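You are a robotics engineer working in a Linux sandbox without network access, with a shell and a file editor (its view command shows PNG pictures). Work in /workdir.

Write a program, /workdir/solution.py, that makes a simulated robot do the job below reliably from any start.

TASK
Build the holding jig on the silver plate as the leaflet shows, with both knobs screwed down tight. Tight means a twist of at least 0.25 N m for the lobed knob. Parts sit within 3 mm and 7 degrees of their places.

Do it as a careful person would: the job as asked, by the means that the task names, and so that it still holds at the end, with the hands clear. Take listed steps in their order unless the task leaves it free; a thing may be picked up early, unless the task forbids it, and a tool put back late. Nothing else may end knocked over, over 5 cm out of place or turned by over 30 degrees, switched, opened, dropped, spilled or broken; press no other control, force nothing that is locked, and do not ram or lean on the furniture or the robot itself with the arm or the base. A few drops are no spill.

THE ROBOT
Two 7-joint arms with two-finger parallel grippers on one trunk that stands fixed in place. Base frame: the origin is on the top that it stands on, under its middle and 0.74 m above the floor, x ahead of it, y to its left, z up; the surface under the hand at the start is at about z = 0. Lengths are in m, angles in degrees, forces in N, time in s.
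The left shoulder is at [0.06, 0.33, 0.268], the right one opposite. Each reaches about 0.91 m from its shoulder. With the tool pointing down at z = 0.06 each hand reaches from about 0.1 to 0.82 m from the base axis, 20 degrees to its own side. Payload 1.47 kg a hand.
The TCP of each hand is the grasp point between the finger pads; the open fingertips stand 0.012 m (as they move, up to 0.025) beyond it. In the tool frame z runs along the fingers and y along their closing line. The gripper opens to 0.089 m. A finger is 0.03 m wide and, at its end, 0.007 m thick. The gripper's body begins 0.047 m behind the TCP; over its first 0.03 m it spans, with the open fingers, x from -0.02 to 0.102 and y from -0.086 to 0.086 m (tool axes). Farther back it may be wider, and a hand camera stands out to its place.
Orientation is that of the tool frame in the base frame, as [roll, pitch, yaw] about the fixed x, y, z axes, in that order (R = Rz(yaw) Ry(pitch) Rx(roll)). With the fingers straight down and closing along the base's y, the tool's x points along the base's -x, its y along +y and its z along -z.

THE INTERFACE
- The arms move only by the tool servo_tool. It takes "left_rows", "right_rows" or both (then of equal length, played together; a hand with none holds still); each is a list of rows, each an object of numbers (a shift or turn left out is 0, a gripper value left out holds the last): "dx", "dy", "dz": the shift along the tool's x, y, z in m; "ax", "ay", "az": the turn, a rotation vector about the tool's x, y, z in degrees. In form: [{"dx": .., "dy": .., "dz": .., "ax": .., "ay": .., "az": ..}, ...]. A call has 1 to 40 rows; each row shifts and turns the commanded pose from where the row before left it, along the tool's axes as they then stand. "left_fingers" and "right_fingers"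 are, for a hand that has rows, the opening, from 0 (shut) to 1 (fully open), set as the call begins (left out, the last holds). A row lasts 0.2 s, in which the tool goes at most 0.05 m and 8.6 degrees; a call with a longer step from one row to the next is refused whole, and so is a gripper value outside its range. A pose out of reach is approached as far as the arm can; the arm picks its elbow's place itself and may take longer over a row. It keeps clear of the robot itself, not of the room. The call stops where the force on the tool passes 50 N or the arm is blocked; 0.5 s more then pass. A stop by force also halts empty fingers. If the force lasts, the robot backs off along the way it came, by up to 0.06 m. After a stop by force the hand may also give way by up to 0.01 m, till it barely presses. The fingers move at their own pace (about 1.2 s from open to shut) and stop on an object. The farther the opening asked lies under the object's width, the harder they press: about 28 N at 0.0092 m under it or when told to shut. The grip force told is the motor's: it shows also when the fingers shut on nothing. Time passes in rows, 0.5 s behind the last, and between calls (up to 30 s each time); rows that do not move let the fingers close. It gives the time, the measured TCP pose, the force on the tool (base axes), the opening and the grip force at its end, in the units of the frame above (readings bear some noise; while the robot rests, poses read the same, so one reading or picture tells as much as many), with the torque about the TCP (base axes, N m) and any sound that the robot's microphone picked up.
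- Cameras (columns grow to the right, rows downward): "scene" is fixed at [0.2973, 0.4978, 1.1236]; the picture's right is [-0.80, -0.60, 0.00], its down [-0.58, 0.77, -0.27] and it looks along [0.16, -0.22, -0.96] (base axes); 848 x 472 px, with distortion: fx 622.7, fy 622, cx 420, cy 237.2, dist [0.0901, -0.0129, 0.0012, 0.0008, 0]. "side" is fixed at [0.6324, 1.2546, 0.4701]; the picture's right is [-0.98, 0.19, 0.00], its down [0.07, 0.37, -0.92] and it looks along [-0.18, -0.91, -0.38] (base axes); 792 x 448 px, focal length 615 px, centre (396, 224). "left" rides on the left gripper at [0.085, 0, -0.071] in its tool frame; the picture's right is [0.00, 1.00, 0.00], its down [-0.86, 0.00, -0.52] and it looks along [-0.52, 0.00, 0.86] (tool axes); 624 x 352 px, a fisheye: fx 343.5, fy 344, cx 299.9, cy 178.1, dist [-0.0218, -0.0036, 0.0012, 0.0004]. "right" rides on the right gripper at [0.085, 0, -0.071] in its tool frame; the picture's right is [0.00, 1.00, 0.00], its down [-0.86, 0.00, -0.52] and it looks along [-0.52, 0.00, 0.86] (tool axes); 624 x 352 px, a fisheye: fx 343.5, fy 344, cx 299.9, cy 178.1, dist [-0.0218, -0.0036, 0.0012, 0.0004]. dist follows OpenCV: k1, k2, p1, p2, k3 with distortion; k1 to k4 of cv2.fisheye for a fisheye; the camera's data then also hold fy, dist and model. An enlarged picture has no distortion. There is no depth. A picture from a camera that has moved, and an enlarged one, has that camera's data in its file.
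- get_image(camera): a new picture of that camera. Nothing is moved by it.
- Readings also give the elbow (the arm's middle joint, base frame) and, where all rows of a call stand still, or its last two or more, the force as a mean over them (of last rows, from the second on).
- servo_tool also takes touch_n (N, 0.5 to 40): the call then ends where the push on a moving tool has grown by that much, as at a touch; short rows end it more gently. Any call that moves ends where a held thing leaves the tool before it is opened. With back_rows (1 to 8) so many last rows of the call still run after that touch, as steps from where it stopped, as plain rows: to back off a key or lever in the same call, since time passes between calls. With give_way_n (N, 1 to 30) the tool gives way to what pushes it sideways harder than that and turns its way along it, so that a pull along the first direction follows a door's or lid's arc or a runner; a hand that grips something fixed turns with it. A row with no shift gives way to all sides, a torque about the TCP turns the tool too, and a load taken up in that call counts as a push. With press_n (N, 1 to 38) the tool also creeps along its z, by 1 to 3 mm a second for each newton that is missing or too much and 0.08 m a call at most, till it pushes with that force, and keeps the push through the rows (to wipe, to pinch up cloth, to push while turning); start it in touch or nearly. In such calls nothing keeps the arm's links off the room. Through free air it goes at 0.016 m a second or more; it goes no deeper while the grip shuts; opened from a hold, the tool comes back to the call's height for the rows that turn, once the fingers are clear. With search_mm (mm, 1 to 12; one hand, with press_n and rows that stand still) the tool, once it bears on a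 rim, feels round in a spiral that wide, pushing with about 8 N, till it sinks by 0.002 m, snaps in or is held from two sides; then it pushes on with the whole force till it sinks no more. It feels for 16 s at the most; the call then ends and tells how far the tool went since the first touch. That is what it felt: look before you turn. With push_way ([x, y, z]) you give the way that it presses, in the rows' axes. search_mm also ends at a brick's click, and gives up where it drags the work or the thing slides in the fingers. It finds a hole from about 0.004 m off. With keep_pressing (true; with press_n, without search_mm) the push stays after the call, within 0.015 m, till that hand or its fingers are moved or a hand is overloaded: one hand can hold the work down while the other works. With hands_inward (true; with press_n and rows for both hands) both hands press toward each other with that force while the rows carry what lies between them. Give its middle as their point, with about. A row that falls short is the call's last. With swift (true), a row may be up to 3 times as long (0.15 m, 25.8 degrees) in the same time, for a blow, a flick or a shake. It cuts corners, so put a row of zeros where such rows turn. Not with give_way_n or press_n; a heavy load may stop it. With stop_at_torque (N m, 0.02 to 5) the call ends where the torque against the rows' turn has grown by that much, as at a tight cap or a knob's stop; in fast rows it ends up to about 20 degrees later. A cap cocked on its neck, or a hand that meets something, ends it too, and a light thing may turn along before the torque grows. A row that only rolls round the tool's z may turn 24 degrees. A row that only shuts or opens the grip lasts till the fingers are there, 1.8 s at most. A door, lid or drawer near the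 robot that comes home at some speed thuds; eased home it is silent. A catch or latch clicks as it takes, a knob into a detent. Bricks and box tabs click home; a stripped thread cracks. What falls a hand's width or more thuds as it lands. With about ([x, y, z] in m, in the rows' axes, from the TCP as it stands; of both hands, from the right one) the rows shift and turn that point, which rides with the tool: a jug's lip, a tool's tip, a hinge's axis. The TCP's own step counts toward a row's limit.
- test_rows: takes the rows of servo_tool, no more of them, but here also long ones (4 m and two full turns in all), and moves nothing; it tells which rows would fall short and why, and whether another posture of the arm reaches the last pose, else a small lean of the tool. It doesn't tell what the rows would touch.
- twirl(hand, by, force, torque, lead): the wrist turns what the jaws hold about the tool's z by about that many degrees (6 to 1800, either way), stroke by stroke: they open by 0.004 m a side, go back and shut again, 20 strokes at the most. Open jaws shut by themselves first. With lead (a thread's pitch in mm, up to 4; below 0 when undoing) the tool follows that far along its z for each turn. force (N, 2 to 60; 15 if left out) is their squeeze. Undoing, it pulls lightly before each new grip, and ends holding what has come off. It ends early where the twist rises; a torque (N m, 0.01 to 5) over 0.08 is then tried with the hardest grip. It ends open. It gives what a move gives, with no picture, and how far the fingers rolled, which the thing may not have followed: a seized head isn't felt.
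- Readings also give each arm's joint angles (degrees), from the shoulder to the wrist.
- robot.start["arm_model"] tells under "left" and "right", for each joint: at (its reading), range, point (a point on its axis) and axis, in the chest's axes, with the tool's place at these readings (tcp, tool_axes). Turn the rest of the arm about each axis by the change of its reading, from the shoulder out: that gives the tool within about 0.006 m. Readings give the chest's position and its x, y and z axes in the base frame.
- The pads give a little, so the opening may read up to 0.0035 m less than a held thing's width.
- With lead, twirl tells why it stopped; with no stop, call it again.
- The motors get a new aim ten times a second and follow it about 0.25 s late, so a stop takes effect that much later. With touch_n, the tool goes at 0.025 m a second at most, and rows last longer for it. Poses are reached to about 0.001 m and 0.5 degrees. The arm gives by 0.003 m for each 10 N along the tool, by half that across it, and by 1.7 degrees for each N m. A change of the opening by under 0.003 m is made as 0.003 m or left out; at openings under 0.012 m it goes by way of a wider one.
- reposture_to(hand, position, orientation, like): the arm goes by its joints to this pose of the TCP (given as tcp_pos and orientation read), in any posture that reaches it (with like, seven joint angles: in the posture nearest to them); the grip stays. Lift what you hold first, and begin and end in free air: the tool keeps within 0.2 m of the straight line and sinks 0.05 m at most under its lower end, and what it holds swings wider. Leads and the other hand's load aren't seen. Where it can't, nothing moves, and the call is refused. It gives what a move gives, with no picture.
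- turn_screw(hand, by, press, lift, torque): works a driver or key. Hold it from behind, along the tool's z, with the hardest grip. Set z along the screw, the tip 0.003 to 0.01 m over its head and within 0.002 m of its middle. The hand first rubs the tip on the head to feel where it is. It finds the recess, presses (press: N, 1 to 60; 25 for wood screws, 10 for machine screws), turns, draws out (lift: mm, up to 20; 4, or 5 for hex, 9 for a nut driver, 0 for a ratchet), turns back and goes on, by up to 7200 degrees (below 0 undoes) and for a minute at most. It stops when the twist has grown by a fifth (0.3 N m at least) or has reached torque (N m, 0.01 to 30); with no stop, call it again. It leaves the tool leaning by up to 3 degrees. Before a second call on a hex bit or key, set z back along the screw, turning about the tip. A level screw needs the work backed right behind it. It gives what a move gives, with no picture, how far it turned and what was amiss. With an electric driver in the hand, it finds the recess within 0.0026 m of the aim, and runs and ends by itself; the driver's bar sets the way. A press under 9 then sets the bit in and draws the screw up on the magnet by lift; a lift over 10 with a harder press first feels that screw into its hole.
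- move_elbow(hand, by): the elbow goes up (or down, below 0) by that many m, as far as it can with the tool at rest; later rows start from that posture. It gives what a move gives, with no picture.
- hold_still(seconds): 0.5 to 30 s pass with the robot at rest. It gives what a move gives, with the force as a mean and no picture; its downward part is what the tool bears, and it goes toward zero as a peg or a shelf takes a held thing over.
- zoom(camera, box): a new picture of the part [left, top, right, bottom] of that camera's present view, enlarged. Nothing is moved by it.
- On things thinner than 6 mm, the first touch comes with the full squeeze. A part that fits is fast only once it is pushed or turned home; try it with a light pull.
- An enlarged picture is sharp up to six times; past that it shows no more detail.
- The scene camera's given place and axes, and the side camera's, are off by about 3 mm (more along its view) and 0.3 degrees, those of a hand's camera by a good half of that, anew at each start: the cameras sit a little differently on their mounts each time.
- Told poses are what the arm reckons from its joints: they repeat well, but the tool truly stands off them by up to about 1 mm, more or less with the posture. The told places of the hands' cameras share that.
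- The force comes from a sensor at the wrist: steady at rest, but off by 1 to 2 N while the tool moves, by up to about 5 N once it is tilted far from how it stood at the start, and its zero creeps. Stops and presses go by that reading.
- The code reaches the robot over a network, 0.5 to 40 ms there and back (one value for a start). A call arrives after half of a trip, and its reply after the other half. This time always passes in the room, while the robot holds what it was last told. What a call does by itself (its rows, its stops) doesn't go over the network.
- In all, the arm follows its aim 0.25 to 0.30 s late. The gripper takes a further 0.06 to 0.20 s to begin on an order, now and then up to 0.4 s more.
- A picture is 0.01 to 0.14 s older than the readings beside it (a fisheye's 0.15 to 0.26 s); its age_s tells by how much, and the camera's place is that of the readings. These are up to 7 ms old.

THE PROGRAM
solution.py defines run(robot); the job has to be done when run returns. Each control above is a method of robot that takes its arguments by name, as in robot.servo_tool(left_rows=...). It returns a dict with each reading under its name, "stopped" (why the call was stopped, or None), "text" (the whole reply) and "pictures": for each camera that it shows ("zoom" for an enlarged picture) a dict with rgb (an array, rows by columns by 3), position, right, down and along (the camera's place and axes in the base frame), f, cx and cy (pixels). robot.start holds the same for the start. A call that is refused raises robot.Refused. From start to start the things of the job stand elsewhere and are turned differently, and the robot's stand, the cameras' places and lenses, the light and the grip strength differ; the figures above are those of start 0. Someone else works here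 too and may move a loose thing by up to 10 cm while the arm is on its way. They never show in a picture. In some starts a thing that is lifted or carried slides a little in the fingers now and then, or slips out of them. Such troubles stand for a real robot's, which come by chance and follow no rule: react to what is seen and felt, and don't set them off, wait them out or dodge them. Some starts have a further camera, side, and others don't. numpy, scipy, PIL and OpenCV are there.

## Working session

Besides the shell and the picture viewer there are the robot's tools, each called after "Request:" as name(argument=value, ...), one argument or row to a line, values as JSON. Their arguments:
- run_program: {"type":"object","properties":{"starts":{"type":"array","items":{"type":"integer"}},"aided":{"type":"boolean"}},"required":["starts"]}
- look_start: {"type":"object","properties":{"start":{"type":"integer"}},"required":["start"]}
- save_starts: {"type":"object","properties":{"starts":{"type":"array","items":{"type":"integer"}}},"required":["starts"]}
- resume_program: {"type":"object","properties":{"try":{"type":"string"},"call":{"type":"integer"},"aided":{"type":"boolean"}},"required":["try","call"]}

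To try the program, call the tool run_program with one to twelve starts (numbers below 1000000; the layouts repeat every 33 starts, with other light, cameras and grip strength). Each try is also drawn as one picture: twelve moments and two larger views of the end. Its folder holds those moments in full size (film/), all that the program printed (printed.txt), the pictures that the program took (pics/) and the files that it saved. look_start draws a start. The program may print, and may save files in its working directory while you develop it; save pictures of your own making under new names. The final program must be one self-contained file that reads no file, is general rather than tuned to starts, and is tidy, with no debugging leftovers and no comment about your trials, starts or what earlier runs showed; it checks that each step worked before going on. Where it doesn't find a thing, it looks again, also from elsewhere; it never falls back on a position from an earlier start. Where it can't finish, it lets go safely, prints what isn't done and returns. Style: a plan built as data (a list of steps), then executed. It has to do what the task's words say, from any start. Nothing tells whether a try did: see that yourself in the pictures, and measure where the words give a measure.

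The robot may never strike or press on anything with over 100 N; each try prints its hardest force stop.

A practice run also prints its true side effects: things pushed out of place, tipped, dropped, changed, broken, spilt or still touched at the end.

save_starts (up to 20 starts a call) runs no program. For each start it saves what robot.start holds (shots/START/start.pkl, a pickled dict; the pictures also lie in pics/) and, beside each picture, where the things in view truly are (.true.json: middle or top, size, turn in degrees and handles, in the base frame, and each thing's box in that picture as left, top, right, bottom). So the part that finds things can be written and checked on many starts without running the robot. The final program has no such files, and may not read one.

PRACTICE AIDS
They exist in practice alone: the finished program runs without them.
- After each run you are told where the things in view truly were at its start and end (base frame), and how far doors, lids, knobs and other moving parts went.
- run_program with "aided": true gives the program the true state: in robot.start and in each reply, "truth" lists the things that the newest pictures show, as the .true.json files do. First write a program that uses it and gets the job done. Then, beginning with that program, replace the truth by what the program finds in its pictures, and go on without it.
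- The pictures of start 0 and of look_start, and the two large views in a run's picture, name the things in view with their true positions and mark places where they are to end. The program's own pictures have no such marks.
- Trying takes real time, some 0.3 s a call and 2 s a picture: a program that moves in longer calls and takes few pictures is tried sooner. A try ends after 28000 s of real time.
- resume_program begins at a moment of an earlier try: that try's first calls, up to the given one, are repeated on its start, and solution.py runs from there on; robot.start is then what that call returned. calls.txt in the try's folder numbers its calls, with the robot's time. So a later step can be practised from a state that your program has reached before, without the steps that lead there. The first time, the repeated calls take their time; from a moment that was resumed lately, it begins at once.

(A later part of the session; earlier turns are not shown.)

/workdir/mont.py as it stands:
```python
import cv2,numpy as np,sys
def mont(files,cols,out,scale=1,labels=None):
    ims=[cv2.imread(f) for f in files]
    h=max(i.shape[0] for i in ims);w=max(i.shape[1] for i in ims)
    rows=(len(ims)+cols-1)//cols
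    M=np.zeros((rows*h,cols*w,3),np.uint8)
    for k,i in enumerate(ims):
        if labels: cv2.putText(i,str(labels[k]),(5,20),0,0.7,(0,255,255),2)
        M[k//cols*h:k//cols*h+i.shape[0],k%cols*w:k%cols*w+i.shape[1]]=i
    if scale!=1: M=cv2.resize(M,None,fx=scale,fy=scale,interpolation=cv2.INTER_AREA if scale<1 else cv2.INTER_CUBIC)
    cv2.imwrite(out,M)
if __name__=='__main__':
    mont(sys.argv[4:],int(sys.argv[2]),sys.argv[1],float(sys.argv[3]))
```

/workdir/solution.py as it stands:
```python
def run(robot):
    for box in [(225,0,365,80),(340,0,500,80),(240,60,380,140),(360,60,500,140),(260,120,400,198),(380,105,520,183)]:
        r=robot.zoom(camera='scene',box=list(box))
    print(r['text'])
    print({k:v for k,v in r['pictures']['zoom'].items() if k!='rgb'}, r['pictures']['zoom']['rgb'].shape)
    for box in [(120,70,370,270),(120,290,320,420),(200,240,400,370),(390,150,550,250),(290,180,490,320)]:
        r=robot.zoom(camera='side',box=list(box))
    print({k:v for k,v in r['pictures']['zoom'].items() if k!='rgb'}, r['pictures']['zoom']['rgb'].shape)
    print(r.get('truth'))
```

View /workdir/v/z1.png

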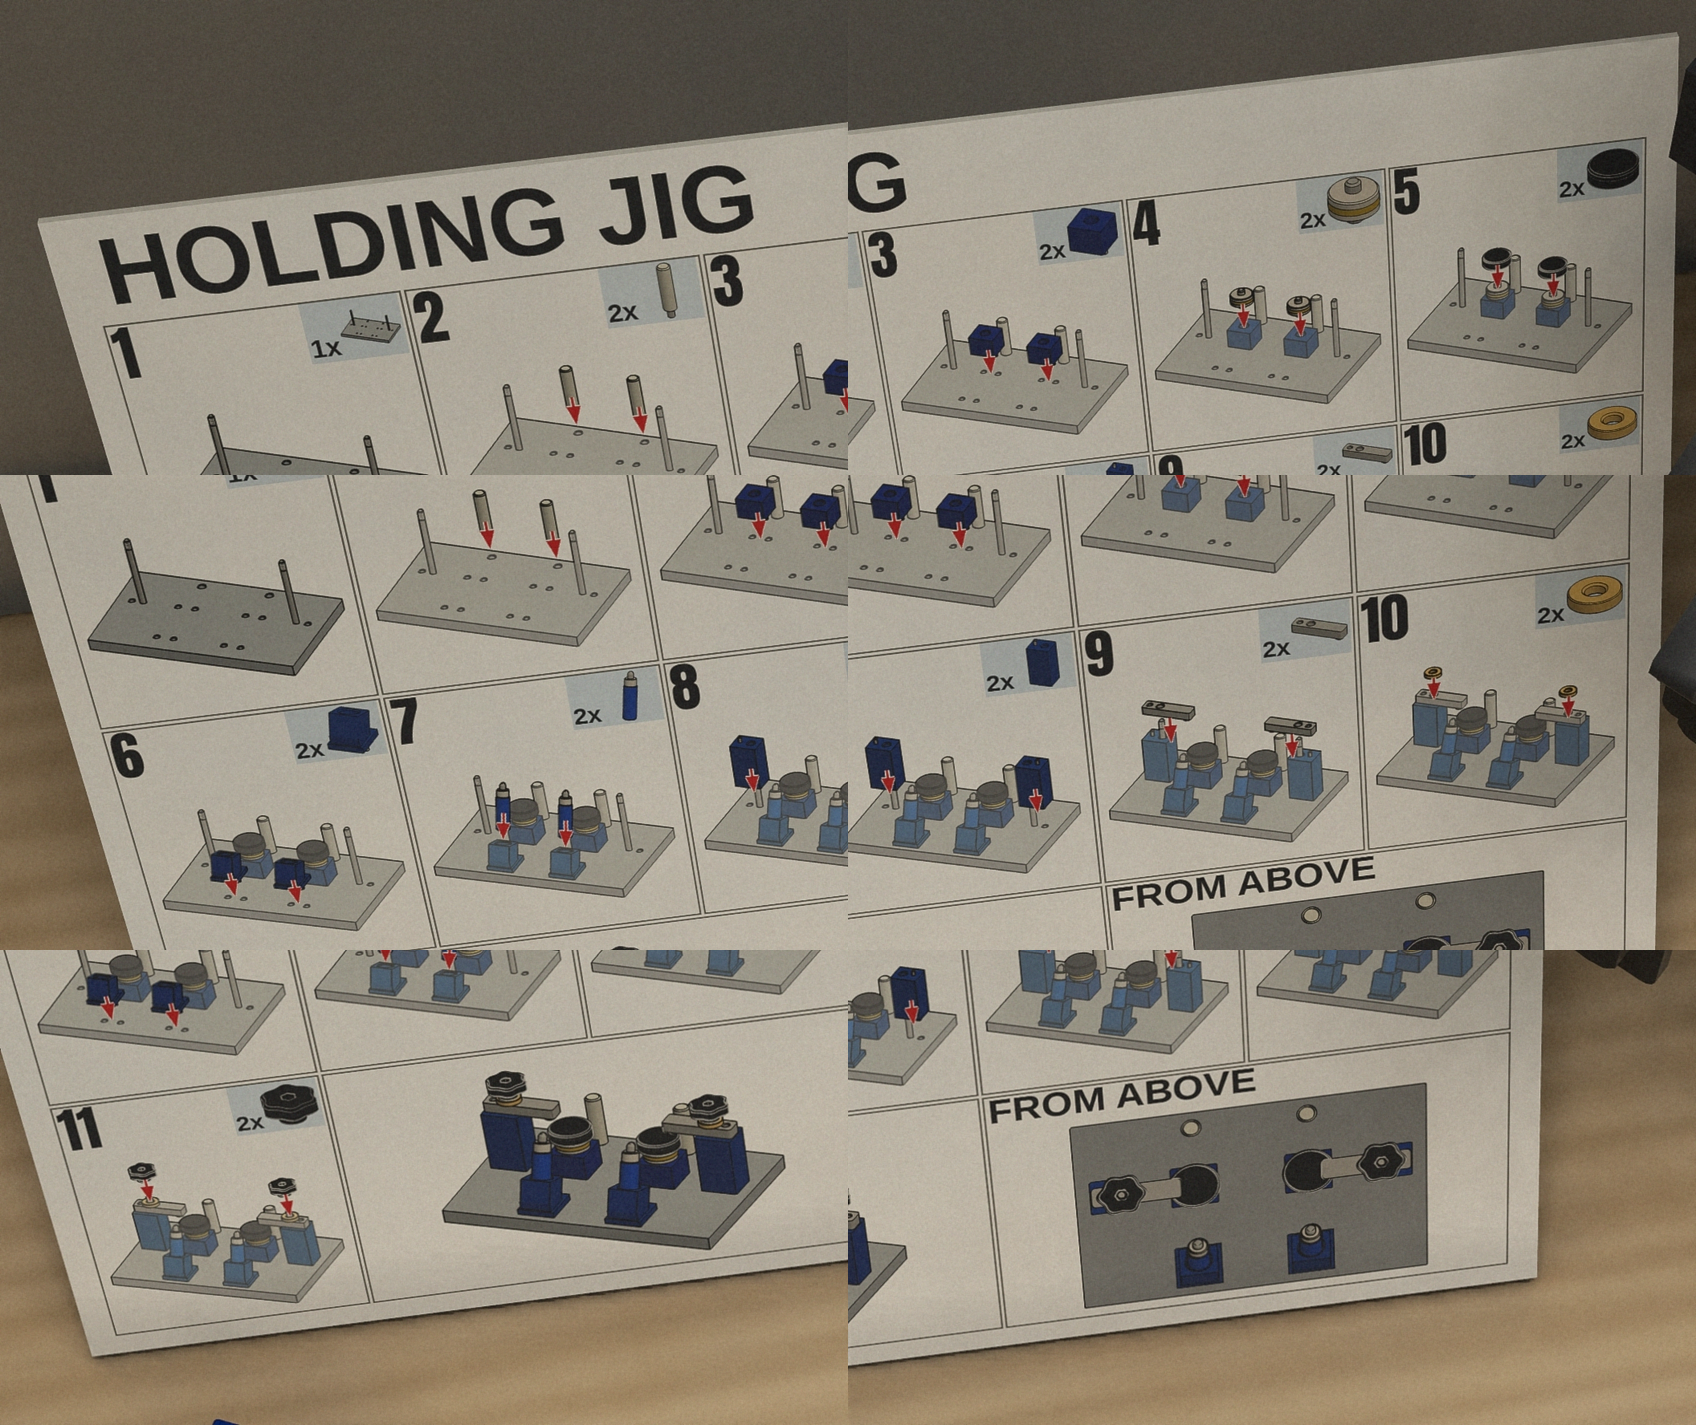

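View /workdir/v/z2.png

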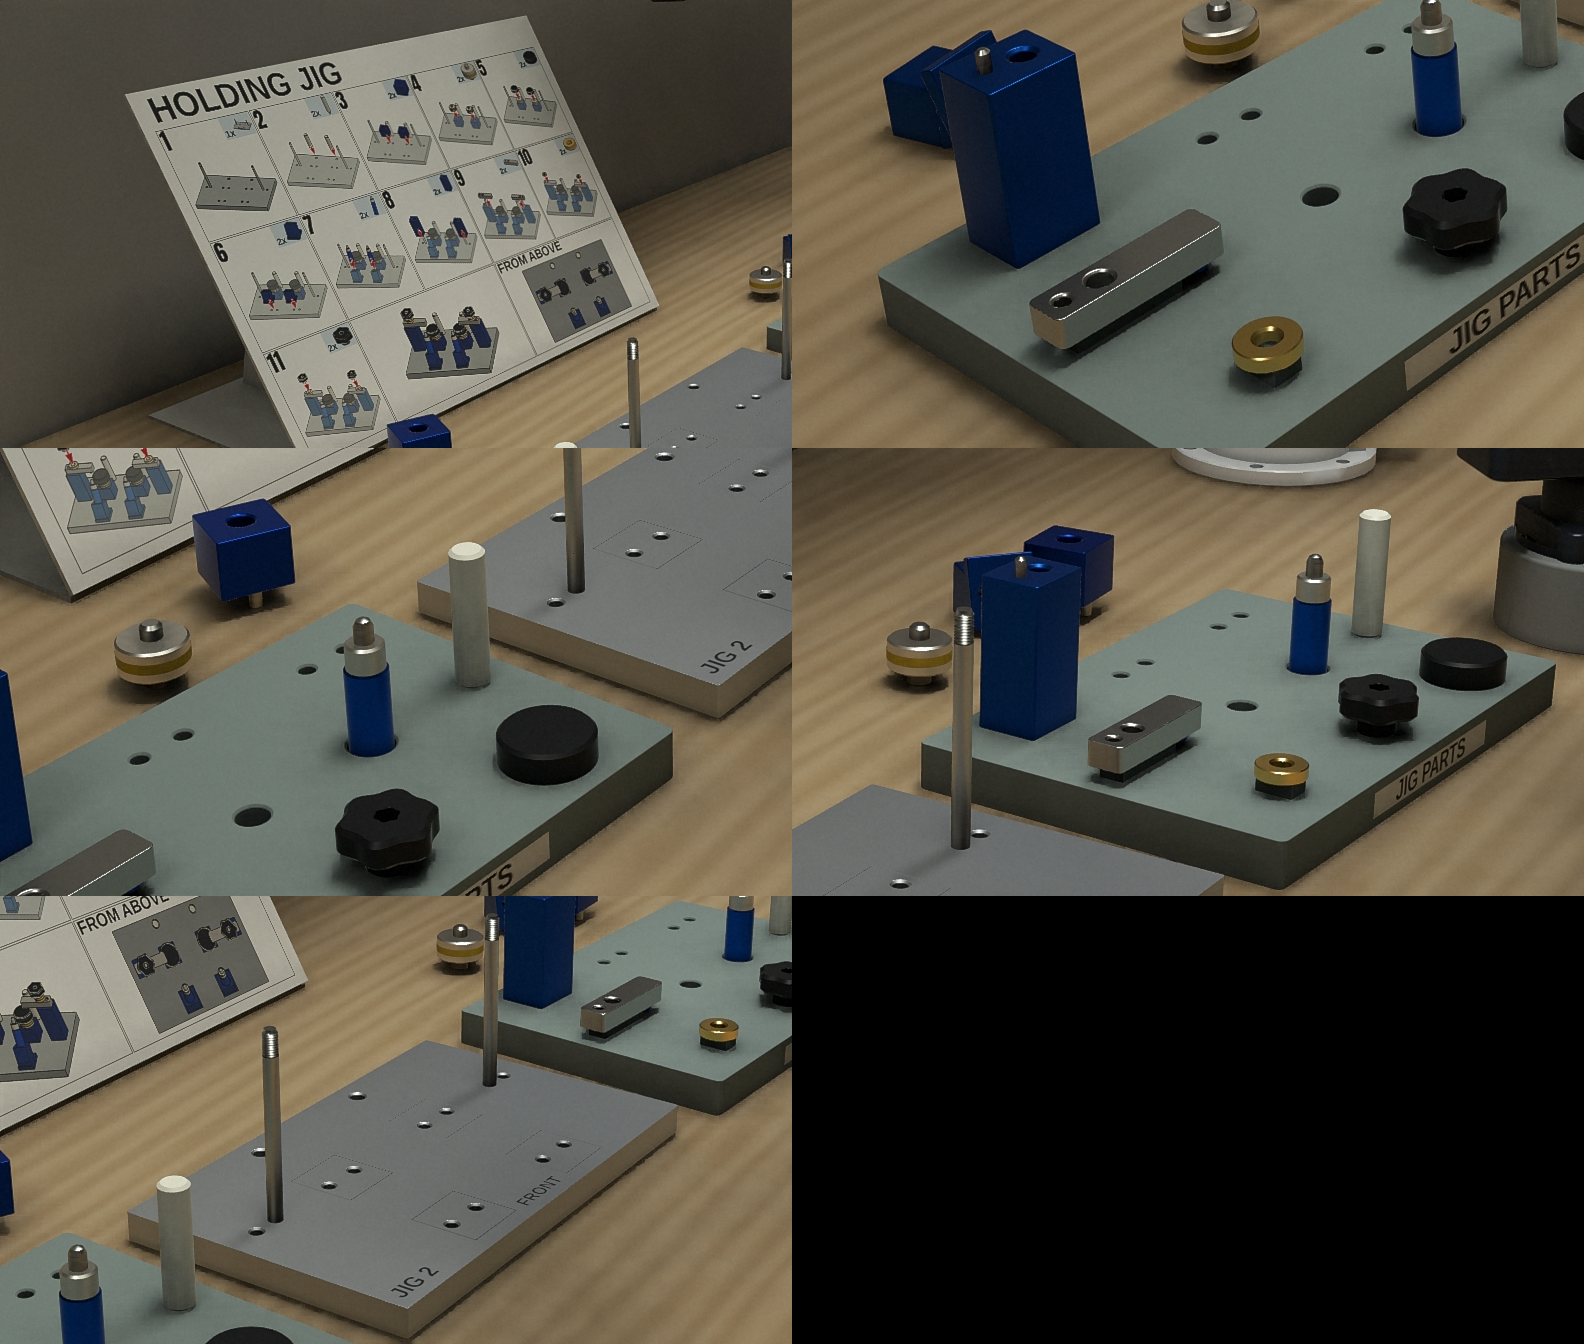

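```bash
cd /workdir; cat > truth.py <<'E'
import json,glob,pickle,numpy as np
def things(i):
    out=[]
    for f in sorted(glob.glob(f'shots/{i}/pics/*.true.json')):
        for t in json.load(open(f))['things']:
            if not any(o['name']==t['name'] and o['centre']==t['centre'] for o in out): out.append(t)
    return out
if __name__=='__main__':
  for i in range(20):
    s=pickle.load(open(f'shots/{i}/start.pkl','rb'))
    T=things(i)
    print('---',i,s['left_tcp_pos'],s['right_tcp_pos'],s['chest position'],list(s['pictures']), s['arm_model']['left']['point'][0],s['arm_model']['right']['point'][0])
    print('   ',' | '.join(f"{t['name'][:7]} {t['centre']} y{t['yaw']:.0f} t{t['tilt']}" for t in T if t['name'] in('jig plate','riser block','probe holder','load cell','stop post')))
    names=set(t['name'] for t in T)
  print(names)
E
python3 truth.py
```

```text
--- 0 [0.4085, 0.4895, 0.323] [0.4622, 0.0272, 0.3088] [-0.0, -0.0002, 0.268] ['scene', 'right', 'left', 'side'] [0.06, 0.33, 0.0] [0.06, -0.33, 0.0]
    jig pla [0.454, 0.338, 0.06] y-135 t0 | riser b [0.687, 0.341, 0.021] y110 t0 | load ce [0.725, 0.416, 0.016] y-133 t0 | probe h [0.831, 0.449, 0.017] y58 t110 | stop po [0.591, 0.477, 0.047] y-137 t0 | riser b [0.263, -0.071, 0.021] y138 t0 | load ce [0.362, 0.018, 0.016] y-37 t0 | probe h [0.305, -0.063, 0.017] y6 t110 | stop po [0.144, 0.05, 0.047] y-138 t0
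--- 1 [0.3495, 0.5368, 0.3388] [0.4614, 0.0323, 0.3195] [-0.0, -0.0001, 0.268] ['scene', 'right', 'left', 'side'] [0.06, 0.33, 0.0] [0.06, -0.33, 0.0]
    jig pla [0.454, 0.338, 0.06] y-135 t0 | riser b [0.8, 0.45, 0.021] y41 t0 | load ce [0.677, 0.554, 0.029] y-135 t0 | probe h [0.695, 0.401, 0.017] y136 t110 | stop po [0.59, 0.467, 0.047] y-135 t0 | riser b [0.349, 0.046, 0.021] y-38 t0 | load ce [0.25, 0.127, 0.029] y-135 t0 | probe h [0.262, -0.025, 0.024] y-179 t53 | stop po [0.163, 0.04, 0.047] y-135 t0
--- 2 [0.3889, 0.4619, 0.3154] [0.4604, 0.0514, 0.2563] [-0.0001, -0.0001, 0.268] ['scene', 'right', 'left', 'side'] [0.06, 0.33, 0.0] [0.06, -0.33, 0.0]
    jig pla [0.454, 0.338, 0.06] y-135 t0 | riser b [0.677, 0.339, 0.021] y67 t0 | load ce [0.742, 0.443, 0.016] y-46 t0 | probe h [0.861, 0.481, 0.017] y90 t110 | stop po [0.59, 0.467, 0.047] y-135 t0 | riser b [0.296, -0.041, 0.021] y122 t0 | load ce [0.25, 0.127, 0.029] y-135 t0 | probe h [0.344, 0.057, 0.023] y-136 t68 | stop po [0.163, 0.04, 0.047] y-135 t0
--- 3 [0.3852, 0.5123, 0.3342] [0.3897, 0.0362, 0.3178] [-0.0001, 0.0001, 0.268] ['scene', 'right', 'left', 'side'] [0.06, 0.33, 0.0] [0.06, -0.33, 0.0]
    jig pla [0.427, 0.375, 0.06] y136 t0 | riser b [0.676, 0.358, 0.021] y-36 t0 | load ce [0.676, 0.562, 0.029] y-130 t0 | probe h [0.73, 0.446, 0.017] y-123 t110 | stop po [0.597, 0.467, 0.047] y-130 t0 | riser b [0.23, -0.087, 0.021] y-44 t0 | load ce [0.373, 0.022, 0.016] y-97 t0 | probe h [0.312, -0.008, 0.017] y164 t110 | stop po [0.155, 0.039, 0.047] y-131 t0
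--- 4 [0.4015, 0.5142, 0.2902] [0.389, 0.0507, 0.2993] [0.0001, -0.0002, 0.268] ['scene', 'right', 'left', 'side'] [0.06, 0.33, 0.0] [0.06, -0.33, 0.0]
    jig pla [0.419, 0.303, 0.06] y-135 t0 | riser b [0.7, 0.354, 0.021] y155 t0 | load ce [0.643, 0.506, 0.029] y-136 t0 | probe h [0.68, 0.451, 0.037] y-136 t0 | stop po [0.555, 0.421, 0.047] y-136 t0 | riser b [0.255, -0.059, 0.021] y55 t0 | load ce [0.214, 0.091, 0.029] y-135 t0 | probe h [0.28, -0.02, 0.024] y-79 t50 | stop po [0.127, 0.004, 0.047] y-135 t0
--- 5 [0.373, 0.5211, 0.299] [0.3844, 0.0747, 0.3443] [0.0, 0.0, 0.2678] ['scene', 'right', 'left', 'side'] [0.06, 0.33, 0.0] [0.06, -0.33, 0.0]
    jig pla [0.433, 0.364, 0.06] y-55 t0 | riser b [0.718, 0.375, 0.021] y-27 t0 | load ce [0.68, 0.577, 0.029] y-128 t0 | probe h [0.755, 0.405, 0.017] y-27 t110 | stop po [0.605, 0.48, 0.047] y-128 t0 | riser b [0.269, -0.031, 0.021] y28 t0 | load ce [0.327, 0.003, 0.016] y145 t0 | probe h [0.403, 0.079, 0.017] y161 t110 | stop po [0.104, 0.069, 0.047] y-145 t0
--- 6 [0.4004, 0.5004, 0.2799] [0.3886, 0.0419, 0.292] [-0.0001, 0.0, 0.2679] ['scene', 'right', 'left', 'side'] [0.06, 0.33, 0.0] [0.06, -0.33, 0.0]
    jig pla [0.454, 0.338, 0.06] y-135 t0 | riser b [0.764, 0.424, 0.021] y-77 t0 | load ce [0.681, 0.581, 0.029] y-131 t0 | probe h [0.722, 0.529, 0.037] y-131 t0 | stop po [0.6, 0.489, 0.047] y-131 t0 | riser b [0.23, -0.086, 0.021] y-37 t0 | load ce [0.249, 0.123, 0.029] y-134 t0 | probe h [0.398, -0.016, 0.017] y30 t110 | stop po [0.163, 0.035, 0.047] y-134 t0
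--- 7 [0.3764, 0.5445, 0.3242] [0.4625, 0.0189, 0.2766] [0.0002, -0.0001, 0.268] ['scene', 'right', 'left', 'side'] [0.06, 0.33, 0.0] [0.06, -0.33, 0.0]
    jig pla [0.489, 0.373, 0.06] y-135 t0 | riser b [0.795, 0.463, 0.021] y12 t0 | load ce [0.711, 0.602, 0.029] y-136 t0 | probe h [0.712, 0.448, 0.024] y-133 t57 | stop po [0.622, 0.517, 0.047] y-136 t0 | riser b [0.341, 0.018, 0.021] y106 t0 | load ce [0.274, -0.045, 0.016] y156 t0 | probe h [0.452, 0.095, 0.017] y110 t110 | stop po [0.135, 0.122, 0.047] y-152 t0
--- 8 [0.4268, 0.5003, 0.327] [0.4622, 0.0271, 0.333] [0.0001, -0.0002, 0.268] ['scene', 'right', 'left', 'side'] [0.06, 0.33, 0.0] [0.06, -0.33, 0.0]
    jig pla [0.419, 0.303, 0.06] y-135 t0 | riser b [0.689, 0.383, 0.021] y32 t0 | load ce [0.629, 0.53, 0.029] y-133 t0 | probe h [0.669, 0.478, 0.037] y-133 t0 | stop po [0.546, 0.44, 0.047] y-133 t0 | riser b [0.324, -0.008, 0.021] y30 t0 | load ce [0.268, -0.036, 0.016] y-64 t0 | probe h [0.252, 0.037, 0.037] y-135 t0 | stop po [0.127, 0.004, 0.047] y-135 t0
--- 9 [0.3683, 0.4302, 0.3302] [0.4624, 0.0246, 0.2957] [0.0001, 0.0001, 0.2681] ['scene', 'right', 'left', 'side'] [0.06, 0.33, 0.0] [0.06, -0.33, 0.0]
    jig pla [0.454, 0.338, 0.06] y-135 t0 | riser b [0.731, 0.417, 0.021] y-79 t0 | load ce [0.681, 0.373, 0.016] y143 t0 | probe h [0.824, 0.412, 0.017] y47 t110 | stop po [0.605, 0.485, 0.047] y-130 t0 | riser b [0.301, -0.047, 0.021] y59 t0 | load ce [0.364, 0.009, 0.016] y-134 t0 | probe h [0.261, 0.055, 0.037] y-148 t0 | stop po [0.133, 0.051, 0.047] y-148 t0
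--- 10 [0.433, 0.4475, 0.2921] [0.5203, 0.0266, 0.2861] [0.0, -0.0002, 0.2681] ['scene', 'right', 'left', 'side'] [0.06, 0.33, 0.0] [0.06, -0.33, 0.0]
    jig pla [0.454, 0.338, 0.06] y-135 t0 | riser b [0.714, 0.385, 0.021] y59 t0 | load ce [0.762, 0.414, 0.016] y33 t0 | probe h [0.706, 0.485, 0.037] y-136 t0 | stop po [0.581, 0.454, 0.047] y-136 t0 | riser b [0.307, -0.037, 0.021] y143 t0 | load ce [0.364, 0.032, 0.016] y105 t0 | probe h [0.27, 0.07, 0.037] y-130 t0 | stop po [0.149, 0.027, 0.047] y-130 t0
--- 11 [0.3858, 0.5039, 0.2984] [0.496, 0.0293, 0.301] [-0.0001, -0.0, 0.2678] ['scene', 'right', 'left', 'side'] [0.06, 0.33, 0.0] [0.06, -0.33, 0.0]
    jig pla [0.454, 0.338, 0.06] y-135 t0 | riser b [0.713, 0.405, 0.021] y-125 t0 | load ce [0.662, 0.566, 0.029] y-128 t0 | probe h [0.806, 0.431, 0.017] y34 t110 | stop po [0.585, 0.47, 0.047] y-128 t0 | riser b [0.257, -0.052, 0.021] y103 t0 | load ce [0.25, 0.127, 0.029] y-135 t0 | probe h [0.345, 0.06, 0.024] y-147 t60 | stop po [0.163, 0.04, 0.047] y-135 t0
--- 12 [0.4454, 0.4601, 0.2621] [0.3892, 0.0413, 0.327] [0.0, 0.0, 0.268] ['scene', 'right', 'left', 'side'] [0.06, 0.33, 0.0] [0.06, -0.33, 0.0]
    jig pla [0.454, 0.338, 0.06] y-135 t0 | riser b [0.692, 0.384, 0.021] y-9 t0 | load ce [0.666, 0.567, 0.029] y-137 t0 | probe h [0.834, 0.421, 0.017] y33 t110 | stop po [0.576, 0.483, 0.047] y-137 t0 | riser b [0.34, 0.018, 0.021] y-49 t0 | load ce [0.305, -0.023, 0.016] y-160 t0 | probe h [0.277, 0.093, 0.037] y-129 t0 | stop po [0.156, 0.048, 0.047] y-129 t0
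--- 13 [0.4443, 0.4729, 0.2731] [0.4623, 0.0191, 0.3363] [-0.0, 0.0001, 0.268] ['scene', 'right', 'left', 'side'] [0.06, 0.33, 0.0] [0.06, -0.33, 0.0]
    jig pla [0.501, 0.33, 0.06] y140 t0 | riser b [0.678, 0.452, 0.032] y-127 t0 | load ce [0.794, 0.439, 0.016] y-19 t0 | probe h [0.732, 0.521, 0.037] y-127 t0 | stop po [0.613, 0.472, 0.047] y-127 t0 | riser b [0.235, -0.069, 0.021] y-136 t0 | load ce [0.234, 0.142, 0.029] y-138 t0 | probe h [0.379, -0.017, 0.017] y4 t110 | stop po [0.143, 0.059, 0.047] y-138 t0
--- 14 [0.4114, 0.4953, 0.3105] [0.4625, 0.0164, 0.2797] [0.0, 0.0, 0.2679] ['scene', 'right', 'left', 'side'] [0.06, 0.33, 0.0] [0.06, -0.33, 0.0]
    jig pla [0.454, 0.338, 0.06] y-135 t0 | riser b [0.712, 0.373, 0.021] y-127 t0 | load ce [0.685, 0.543, 0.029] y-139 t0 | probe h [0.719, 0.486, 0.037] y-139 t0 | stop po [0.592, 0.462, 0.047] y-139 t0 | riser b [0.197, -0.005, 0.032] y-136 t0 | load ce [0.337, 0.033, 0.016] y37 t0 | probe h [0.319, -0.062, 0.017] y103 t110 | stop po [0.136, 0.026, 0.047] y-136 t0
--- 15 [0.3835, 0.5132, 0.3072] [0.4586, 0.0641, 0.2648] [0.0002, -0.0001, 0.2681] ['scene', 'right', 'left', 'side'] [0.06, 0.33, 0.0] [0.06, -0.33, 0.0]
    jig pla [0.454, 0.338, 0.06] y-135 t0 | riser b [0.759, 0.409, 0.021] y-136 t0 | load ce [0.665, 0.35, 0.016] y-26 t0 | probe h [0.704, 0.497, 0.037] y-139 t0 | stop po [0.577, 0.473, 0.047] y-139 t0 | riser b [0.32, -0.024, 0.021] y149 t0 | load ce [0.356, 0.052, 0.016] y40 t0 | probe h [0.271, -0.024, 0.017] y165 t110 | stop po [0.145, 0.03, 0.047] y-133 t0
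--- 16 [0.3827, 0.4748, 0.3255] [0.3842, 0.0731, 0.3051] [0.0001, 0.0001, 0.268] ['scene', 'right', 'left', 'side'] [0.06, 0.33, 0.0] [0.06, -0.33, 0.0]
    jig pla [0.454, 0.338, 0.06] y-135 t0 | riser b [0.802, 0.46, 0.021] y32 t0 | load ce [0.68, 0.571, 0.029] y-138 t0 | probe h [0.634, 0.348, 0.017] y-59 t110 | stop po [0.588, 0.489, 0.047] y-138 t0 | riser b [0.274, -0.059, 0.021] y-109 t0 | load ce [0.358, 0.01, 0.016] y-120 t0 | probe h [0.258, 0.084, 0.037] y-142 t0 | stop po [0.13, 0.066, 0.047] y-142 t0
--- 17 [0.3485, 0.5373, 0.3341] [0.3888, 0.0491, 0.3112] [-0.0, -0.0, 0.268] ['scene', 'right', 'left', 'side'] [0.06, 0.33, 0.0] [0.06, -0.33, 0.0]
    jig pla [0.454, 0.338, 0.06] y-135 t0 | riser b [0.644, 0.437, 0.032] y-135 t0 | load ce [0.717, 0.406, 0.016] y-4 t0 | probe h [0.837, 0.428, 0.017] y29 t110 | stop po [0.582, 0.465, 0.047] y-135 t0 | riser b [0.269, -0.07, 0.021] y-114 t0 | load ce [0.289, -0.009, 0.016] y-27 t0 | probe h [0.267, 0.078, 0.037] y-133 t0 | stop po [0.144, 0.041, 0.047] y-133 t0
--- 18 [0.3436, 0.5172, 0.3463] [0.4559, 0.0814, 0.2464] [0.0001, -0.0, 0.2682] ['scene', 'right', 'left', 'side'] [0.06, 0.33, 0.0] [0.06, -0.33, 0.0]
    jig pla [0.454, 0.338, 0.06] y-135 t0 | riser b [0.668, 0.455, 0.032] y-132 t0 | load ce [0.764, 0.431, 0.016] y64 t0 | probe h [0.761, 0.478, 0.017] y-88 t110 | stop po [0.605, 0.481, 0.047] y-132 t0 | riser b [0.364, 0.047, 0.021] y-125 t0 | load ce [0.253, -0.074, 0.016] y116 t0 | probe h [0.297, -0.043, 0.017] y-58 t110 | stop po [0.163, 0.04, 0.047] y-135 t0
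--- 19 [0.4463, 0.474, 0.2899] [0.3871, 0.0598, 0.3227] [-0.0001, -0.0001, 0.2679] ['scene', 'right', 'left', 'side'] [0.06, 0.33, 0.0] [0.06, -0.33, 0.0]
    jig pla [0.454, 0.338, 0.06] y-135 t0 | riser b [0.766, 0.412, 0.021] y122 t0 | load ce [0.699, 0.379, 0.016] y178 t0 | probe h [0.804, 0.533, 0.017] y-169 t110 | stop po [0.585, 0.487, 0.047] y-135 t0 | riser b [0.195, 0.008, 0.032] y-138 t0 | load ce [0.251, -0.063, 0.016] y72 t0 | probe h [0.384, -0.003, 0.017] y77 t110 | stop po [0.135, 0.041, 0.047] y-138 t0
{'stop post', 'riser block', 'brass washer', 'rest pad', 'touch probe', 'clamp arm', 'clamp tower', 'probe holder', 'jig plate', 'load cell'}
```

```bash
cd /workdir; python3 -c "
from mont import mont
mont([f'shots/{i}/pics/000_scene.png' for i in range(6,20)],3,'v/m2.png',0.75,list(range(6,20)))
"
```

```text
(no output)
```

View /workdir/v/m2.png

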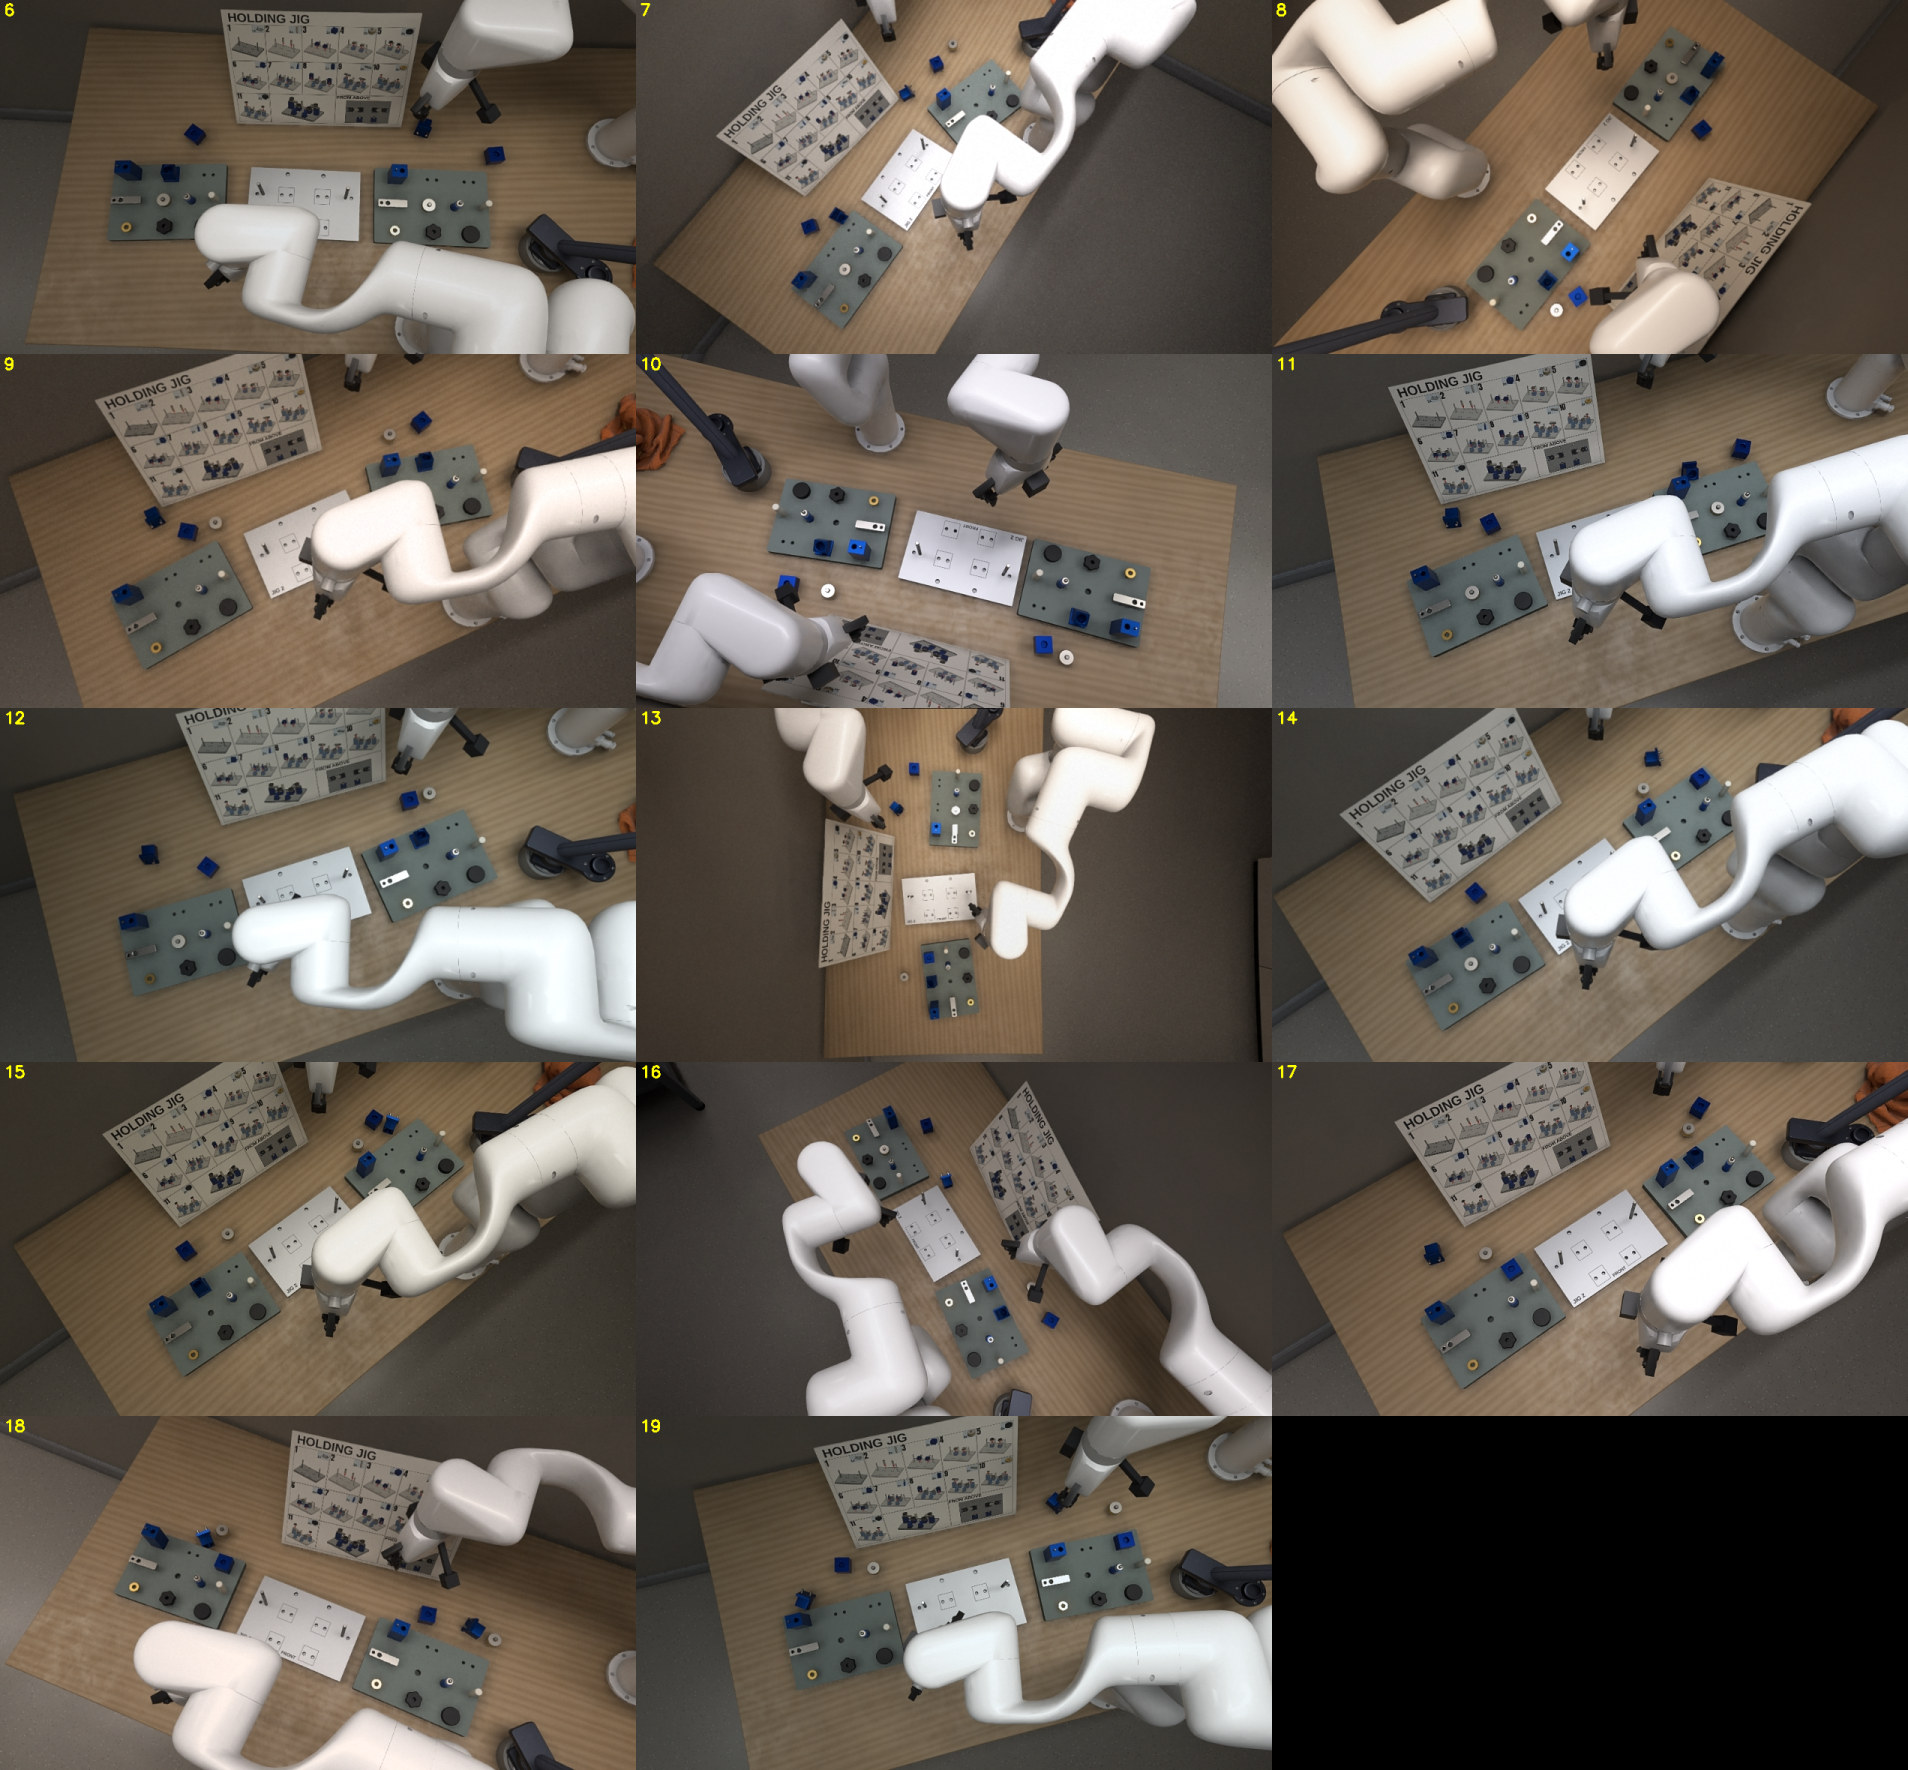

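```bash
cd /workdir; cat > devlib.py <<'E'
import numpy as np, cv2, pickle, time
from scipy.spatial.transform import Rotation as Rot
def rpy(o): return Rot.from_euler('xyz',o,degrees=True).as_matrix()
def rz(a): return Rot.from_euler('z',a,degrees=True).as_matrix()
def ry(a): return Rot.from_euler('y',a,degrees=True).as_matrix()
def rx(a): return Rot.from_euler('x',a,degrees=True).as_matrix()
DOWN=np.diag([-1.,1,-1])
def down(yaw,lean=0):
    # yaw: heading in which the hand camera looks; lean>0: fingers point toward the heading
    return rz(yaw)@ry(-lean)@DOWN
class Hand:
    def __init__(s,robot,side):
        s.r=robot;s.side=side;s.last=robot.start
    def pose(s):
        return np.array(s.last[s.side+'_tcp_pos']),rpy(s.last[s.side+'_orientation'])
    def rows(s,p,R,step=0.04,turn=7.5,fr=None):
        p0,R0=fr or s.pose()
        rv=Rot.from_matrix(R0.T@R).as_rotvec()
        n=max(1,int(np.ceil(max(np.linalg.norm(p-p0)/step,np.degrees(np.linalg.norm(rv))/turn))))
        out=[];Rc=R0
        for i in range(n):
            d=Rc.T@(np.array(p)-p0)/n;a=np.degrees(rv)/n
            out.append(dict(dx=d[0],dy=d[1],dz=d[2],ax=a[0],ay=a[1],az=a[2]))
            Rc=Rc@Rot.from_rotvec(rv/n).as_matrix()
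        return [{k:float(v) for k,v in r.items()} for r in out]
    def servo(s,rows,fingers=None,**kw):
        kw[s.side+'_rows']=rows
        if fingers is not None: kw[s.side+'_fingers']=fingers
        s.last=s.r.servo_tool(**kw)
        if s.last['stopped']: print('STOP',s.last['stopped'])
        return s.last
    def go(s,p,R=None,fingers=None,step=0.04,**kw):
        p=np.array(p,float)
        if R is None: R=s.pose()[1]
        rows=s.rows(p,R,step)
        for i in range(0,len(rows),40):
            s.servo(rows[i:i+40],fingers,**kw)
        q,Q=s.pose()
        print('go',p.round(4),'err mm',((q-p)*1e3).round(1),'deg',np.degrees(Rot.from_matrix(R.T@Q).magnitude()).round(2),s.last[s.side+'_joint angles'],'t',s.last['t'])
        return s.last
    def grip(s,o,n=7):
        s.servo([{}]*n,o); print('grip',s.last[s.side+'_finger_gap'],s.last[s.side+'_finger_force']); return s.last
def project(cam,P):
    P=np.atleast_2d(P)-cam['position']
    x=P@cam['right'];y=P@cam['down'];z=P@cam['along']
    m=cam.get('model');fy=cam.get('fy',cam['f'])
    if m=='fisheye':
        r=np.hypot(x,y)+1e-12;t=np.arctan2(r,z);k=cam['dist']
        td=t*(1+k[0]*t**2+k[1]*t**4+k[2]*t**6+k[3]*t**8);u=x/r*td;v=y/r*td
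    else:
        u=x/z;v=y/z
        if m=='radial':
            k1,k2,p1,p2,k3=cam['dist'];r2=u*u+v*v;g=1+k1*r2+k2*r2**2+k3*r2**3
            u,v=u*g+2*p1*u*v+p2*(r2+2*u*u),v*g+p1*(r2+2*v*v)+2*p2*u*v
    return np.c_[cam['cx']+cam['f']*u,cam['cy']+fy*v]
def zoom_at(robot,name,cam,P,half):
    c=project(cam,P)[0];h,w=cam['rgb'].shape[:2]
    hw=half;hh=half*h/w
    x=np.clip(c[0],hw,w-hw);y=np.clip(c[1],hh,h-hh)
    return robot.zoom(camera=name,box=[int(x-hw),int(y-hh),int(x+hw),int(y+hh)])['pictures']['zoom']
E
cat > exp.py <<'E'
def run(robot):
    L=Hand(robot,'left');Rr=Hand(robot,'right')
    t0=time.time()
    r=Rr.go([0.25,-0.25,0.35]); print(r['text'], list(r['pictures']), time.time()-t0)
    r=L.go([0.45,0.56,0.30],down(45));print(r['text'], list(r['pictures']), time.time()-t0)
    r=L.go([0.42,0.62,0.15],down(79))
    side=robot.start['pictures']['side']
    for o in (1,0.5,0.25,0):
        L.grip(o)
        zoom_at(robot,'side',side,L.pose()[0]+[0,0,0.05],200)
    L.grip(1)
    r=L.go([0.42,0.62,0.15],down(-11))
    zoom_at(robot,'side',side,L.pose()[0]+[0,0,0.05],200)
    r=robot.get_image(camera='left');print(r['text'],time.time()-t0)
    r=robot.get_image(camera='scene')
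    r=L.go([0.454,0.338,0.25],down(-45))
    r=robot.get_image(camera='left')
    cam=r['pictures']['left']
    z=zoom_at(robot,'left',cam,[0.454,0.338,0.015],100)
    print({k:v for k,v in z.items() if k!='rgb'})
    print({k:v for k,v in cam.items() if k!='rgb'})
    print(robot.test_rows(left_rows=L.rows(np.array([0.783,0.566,0.09]),down(18))))
E
cat devlib.py exp.py > solution.py
```

```text
(no output)
```

Request:
run_program(
  starts=[0],
  aided=true,
)

```text
start 0: the program ran to its end; ended at 26 s after 20 calls; force stops 0; side effects: none; picture: runs/003_start0/film.png
truly, at the start (base frame, m): jig plate middle [0.454, 0.338, 0.06], turned -135.0 degrees; riser block middle [0.687, 0.341, 0.021], turned 110.0 degrees; load cell middle [0.725, 0.416, 0.016], turned -133.0 degrees; rest pad middle [0.567, 0.542, 0.029], turned -137.0 degrees; probe holder middle [0.831, 0.449, 0.017], turned 58.0 degrees; touch probe middle [0.635, 0.518, 0.041], turned -137.0 degrees; stop post middle [0.591, 0.477, 0.047], turned -137.0 degrees; clamp tower middle [0.783, 0.566, 0.057], turned -137.0 degrees; clamp arm middle [0.744, 0.619, 0.032], turned -137.0 degrees; brass washer middle [0.696, 0.662, 0.032], turned -137.0 degrees; riser block middle [0.263, -0.071, 0.021], turned 138.0 degrees; load cell middle [0.362, 0.018, 0.016], turned -37.0 degrees; rest pad middle [0.121, 0.115, 0.029], turned -138.0 degrees; probe holder middle [0.305, -0.063, 0.017], turned 6.0 degrees; touch probe middle [0.188, 0.09, 0.041], turned -138.0 degrees; stop post middle [0.144, 0.05, 0.047], turned -138.0 degrees
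truly, at the end (base frame, m): jig plate middle [0.454, 0.338, 0.06], turned -135.0 degrees; riser block middle [0.687, 0.341, 0.021], turned 110.0 degrees; load cell middle [0.725, 0.416, 0.016], turned -133.0 degrees; rest pad middle [0.567, 0.542, 0.029], turned -137.0 degrees; probe holder middle [0.831, 0.449, 0.017], turned 58.0 degrees; touch probe middle [0.635, 0.518, 0.041], turned -137.0 degrees; stop post middle [0.591, 0.477, 0.047], turned -137.0 degrees; clamp tower middle [0.783, 0.566, 0.057], turned -137.0 degrees; clamp arm middle [0.744, 0.619, 0.032], turned -137.0 degrees; brass washer middle [0.696, 0.662, 0.032], turned -137.0 degrees; riser block middle [0.263, -0.071, 0.021], turned 138.0 degrees; load cell middle [0.362, 0.018, 0.016], turned -37.0 degrees; rest pad middle [0.121, 0.115, 0.029], turned -138.0 degrees; probe holder middle [0.305, -0.063, 0.017], turned 6.0 degrees; touch probe middle [0.188, 0.09, 0.041], turned -138.0 degrees; stop post middle [0.144, 0.05, 0.047], turned -138.0 degrees
end (1 is at the shoulder); short by 0.02 m and 3.0 degrees; no clear posture reaches the last pose from here; it does with the tool turned by [9.0, -29.0, 0.0] degrees about the base axes)', 'truth': [{'name': 'jig plate', 'centre': [0.454, 0.338, 0.06], 'size': [0.27, 0.17, 0.12], 'yaw': -135.0, 'tilt': 0, 'foot_top_z': [0.0, 0.12]}, {'name': 'riser block', 'centre': [0.687, 0.341, 0.021], 'size': [0.036, 0.036, 0.041], 'yaw': 110.0, 'tilt': 0, 'foot_top_z': [0.0, 0.041]}, {'name': 'load cell', 'centre': [0.725, 0.416, 0.016], 'size': [0.032, 0.032, 0.031], 'yaw': -133.0, 'tilt': 0, 'foot_top_z': [0.0, 0.031]}, {'name': 'rest pad', 'centre': [0.567, 0.542, 0.029], 'size': [0.04, 0.04, 0.013], 'yaw': -137.0, 'tilt': 0, 'foot_top_z': [0.022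, 0.035]}, {'name': 'probe holder', 'centre': [0.831, 0.449, 0.017], 'size': [0.036, 0.038, 0.053], 'yaw': 58.0, 'tilt': 110, 'foot_top_z': [-0.01, 0.044]}, {'name': 'touch probe', 'centre': [0.635, 0.518, 0.041], 'size': [0.018, 0.018, 0.074], 'yaw': -137.0, 'tilt': 0, 'foot_top_z': [0.004, 0.079]}, {'name': 'stop post', 'centre': [0.591, 0.477, 0.047], 'size': [0.015, 0.015, 0.074], 'yaw': -137.0, 'tilt': 0, 'foot_top_z': [0.011, 0.084]}, {'name': 'clamp tower', 'centre': [0.783, 0.566, 0.057], 'size': [0.036, 0.03, 0.092], 'yaw': -137.0, 'tilt': 0, 'foot_top_z': [0.011, 0.103]}, {'name': 'clamp arm', 'centre': [0.744, 0.619, 0.032], 'size': [0.069, 0.018, 0.018], 'yaw': -137.0, 'tilt': 0, 'foot_top_z': [0.023, 0.041]}, {'name': 'brass washer', 'centre': [0.696, 0.662, 0.032], 'size': [0.021, 0.021, 0.006], 'yaw': -137.0, 'tilt': 0, 'foot_top_z': [0.029, 0.035]}, {'name': 'riser block', 'centre': [0.263, -0.071, 0.021], 'size': [0.036, 0.036, 0.041], 'yaw': 138.0, 'tilt': 0, 'foot_top_z': [0.0, 0.041]}, {'name': 'load cell', 'centre': [0.362, 0.018, 0.016], 'size': [0.032, 0.032, 0.031], 'yaw': -37.0, 'tilt': 0, 'foot_top_z': [0.0, 0.031]}, {'name': 'rest pad', 'centre': [0.121, 0.115, 0.029], 'size': [0.04, 0.04, 0.013], 'yaw': -138.0, 'tilt': 0, 'foot_top_z': [0.022, 0.035]}, {'name': 'probe holder', 'centre': [0.305, -0.063, 0.017], 'size': [0.036, 0.038, 0.053], 'yaw': 6.0, 'tilt': 110, 'foot_top_z': [-0.01, 0.044]}, {'name': 'touch probe', 'centre': [0.188, 0.09, 0.041], 'size': [0.018, 0.018, 0.074], 'yaw': -138.0, 'tilt': 0, 'foot_top_z': [0.004, 0.079]}, {'name': 'stop post', 'centre': [0.144, 0.05, 0.047], 'size': [0.015, 0.015, 0.074], 'yaw': -138.0, 'tilt': 0, 'foot_top_z': [0.011, 0.084]}], 'pictures': {}}
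```

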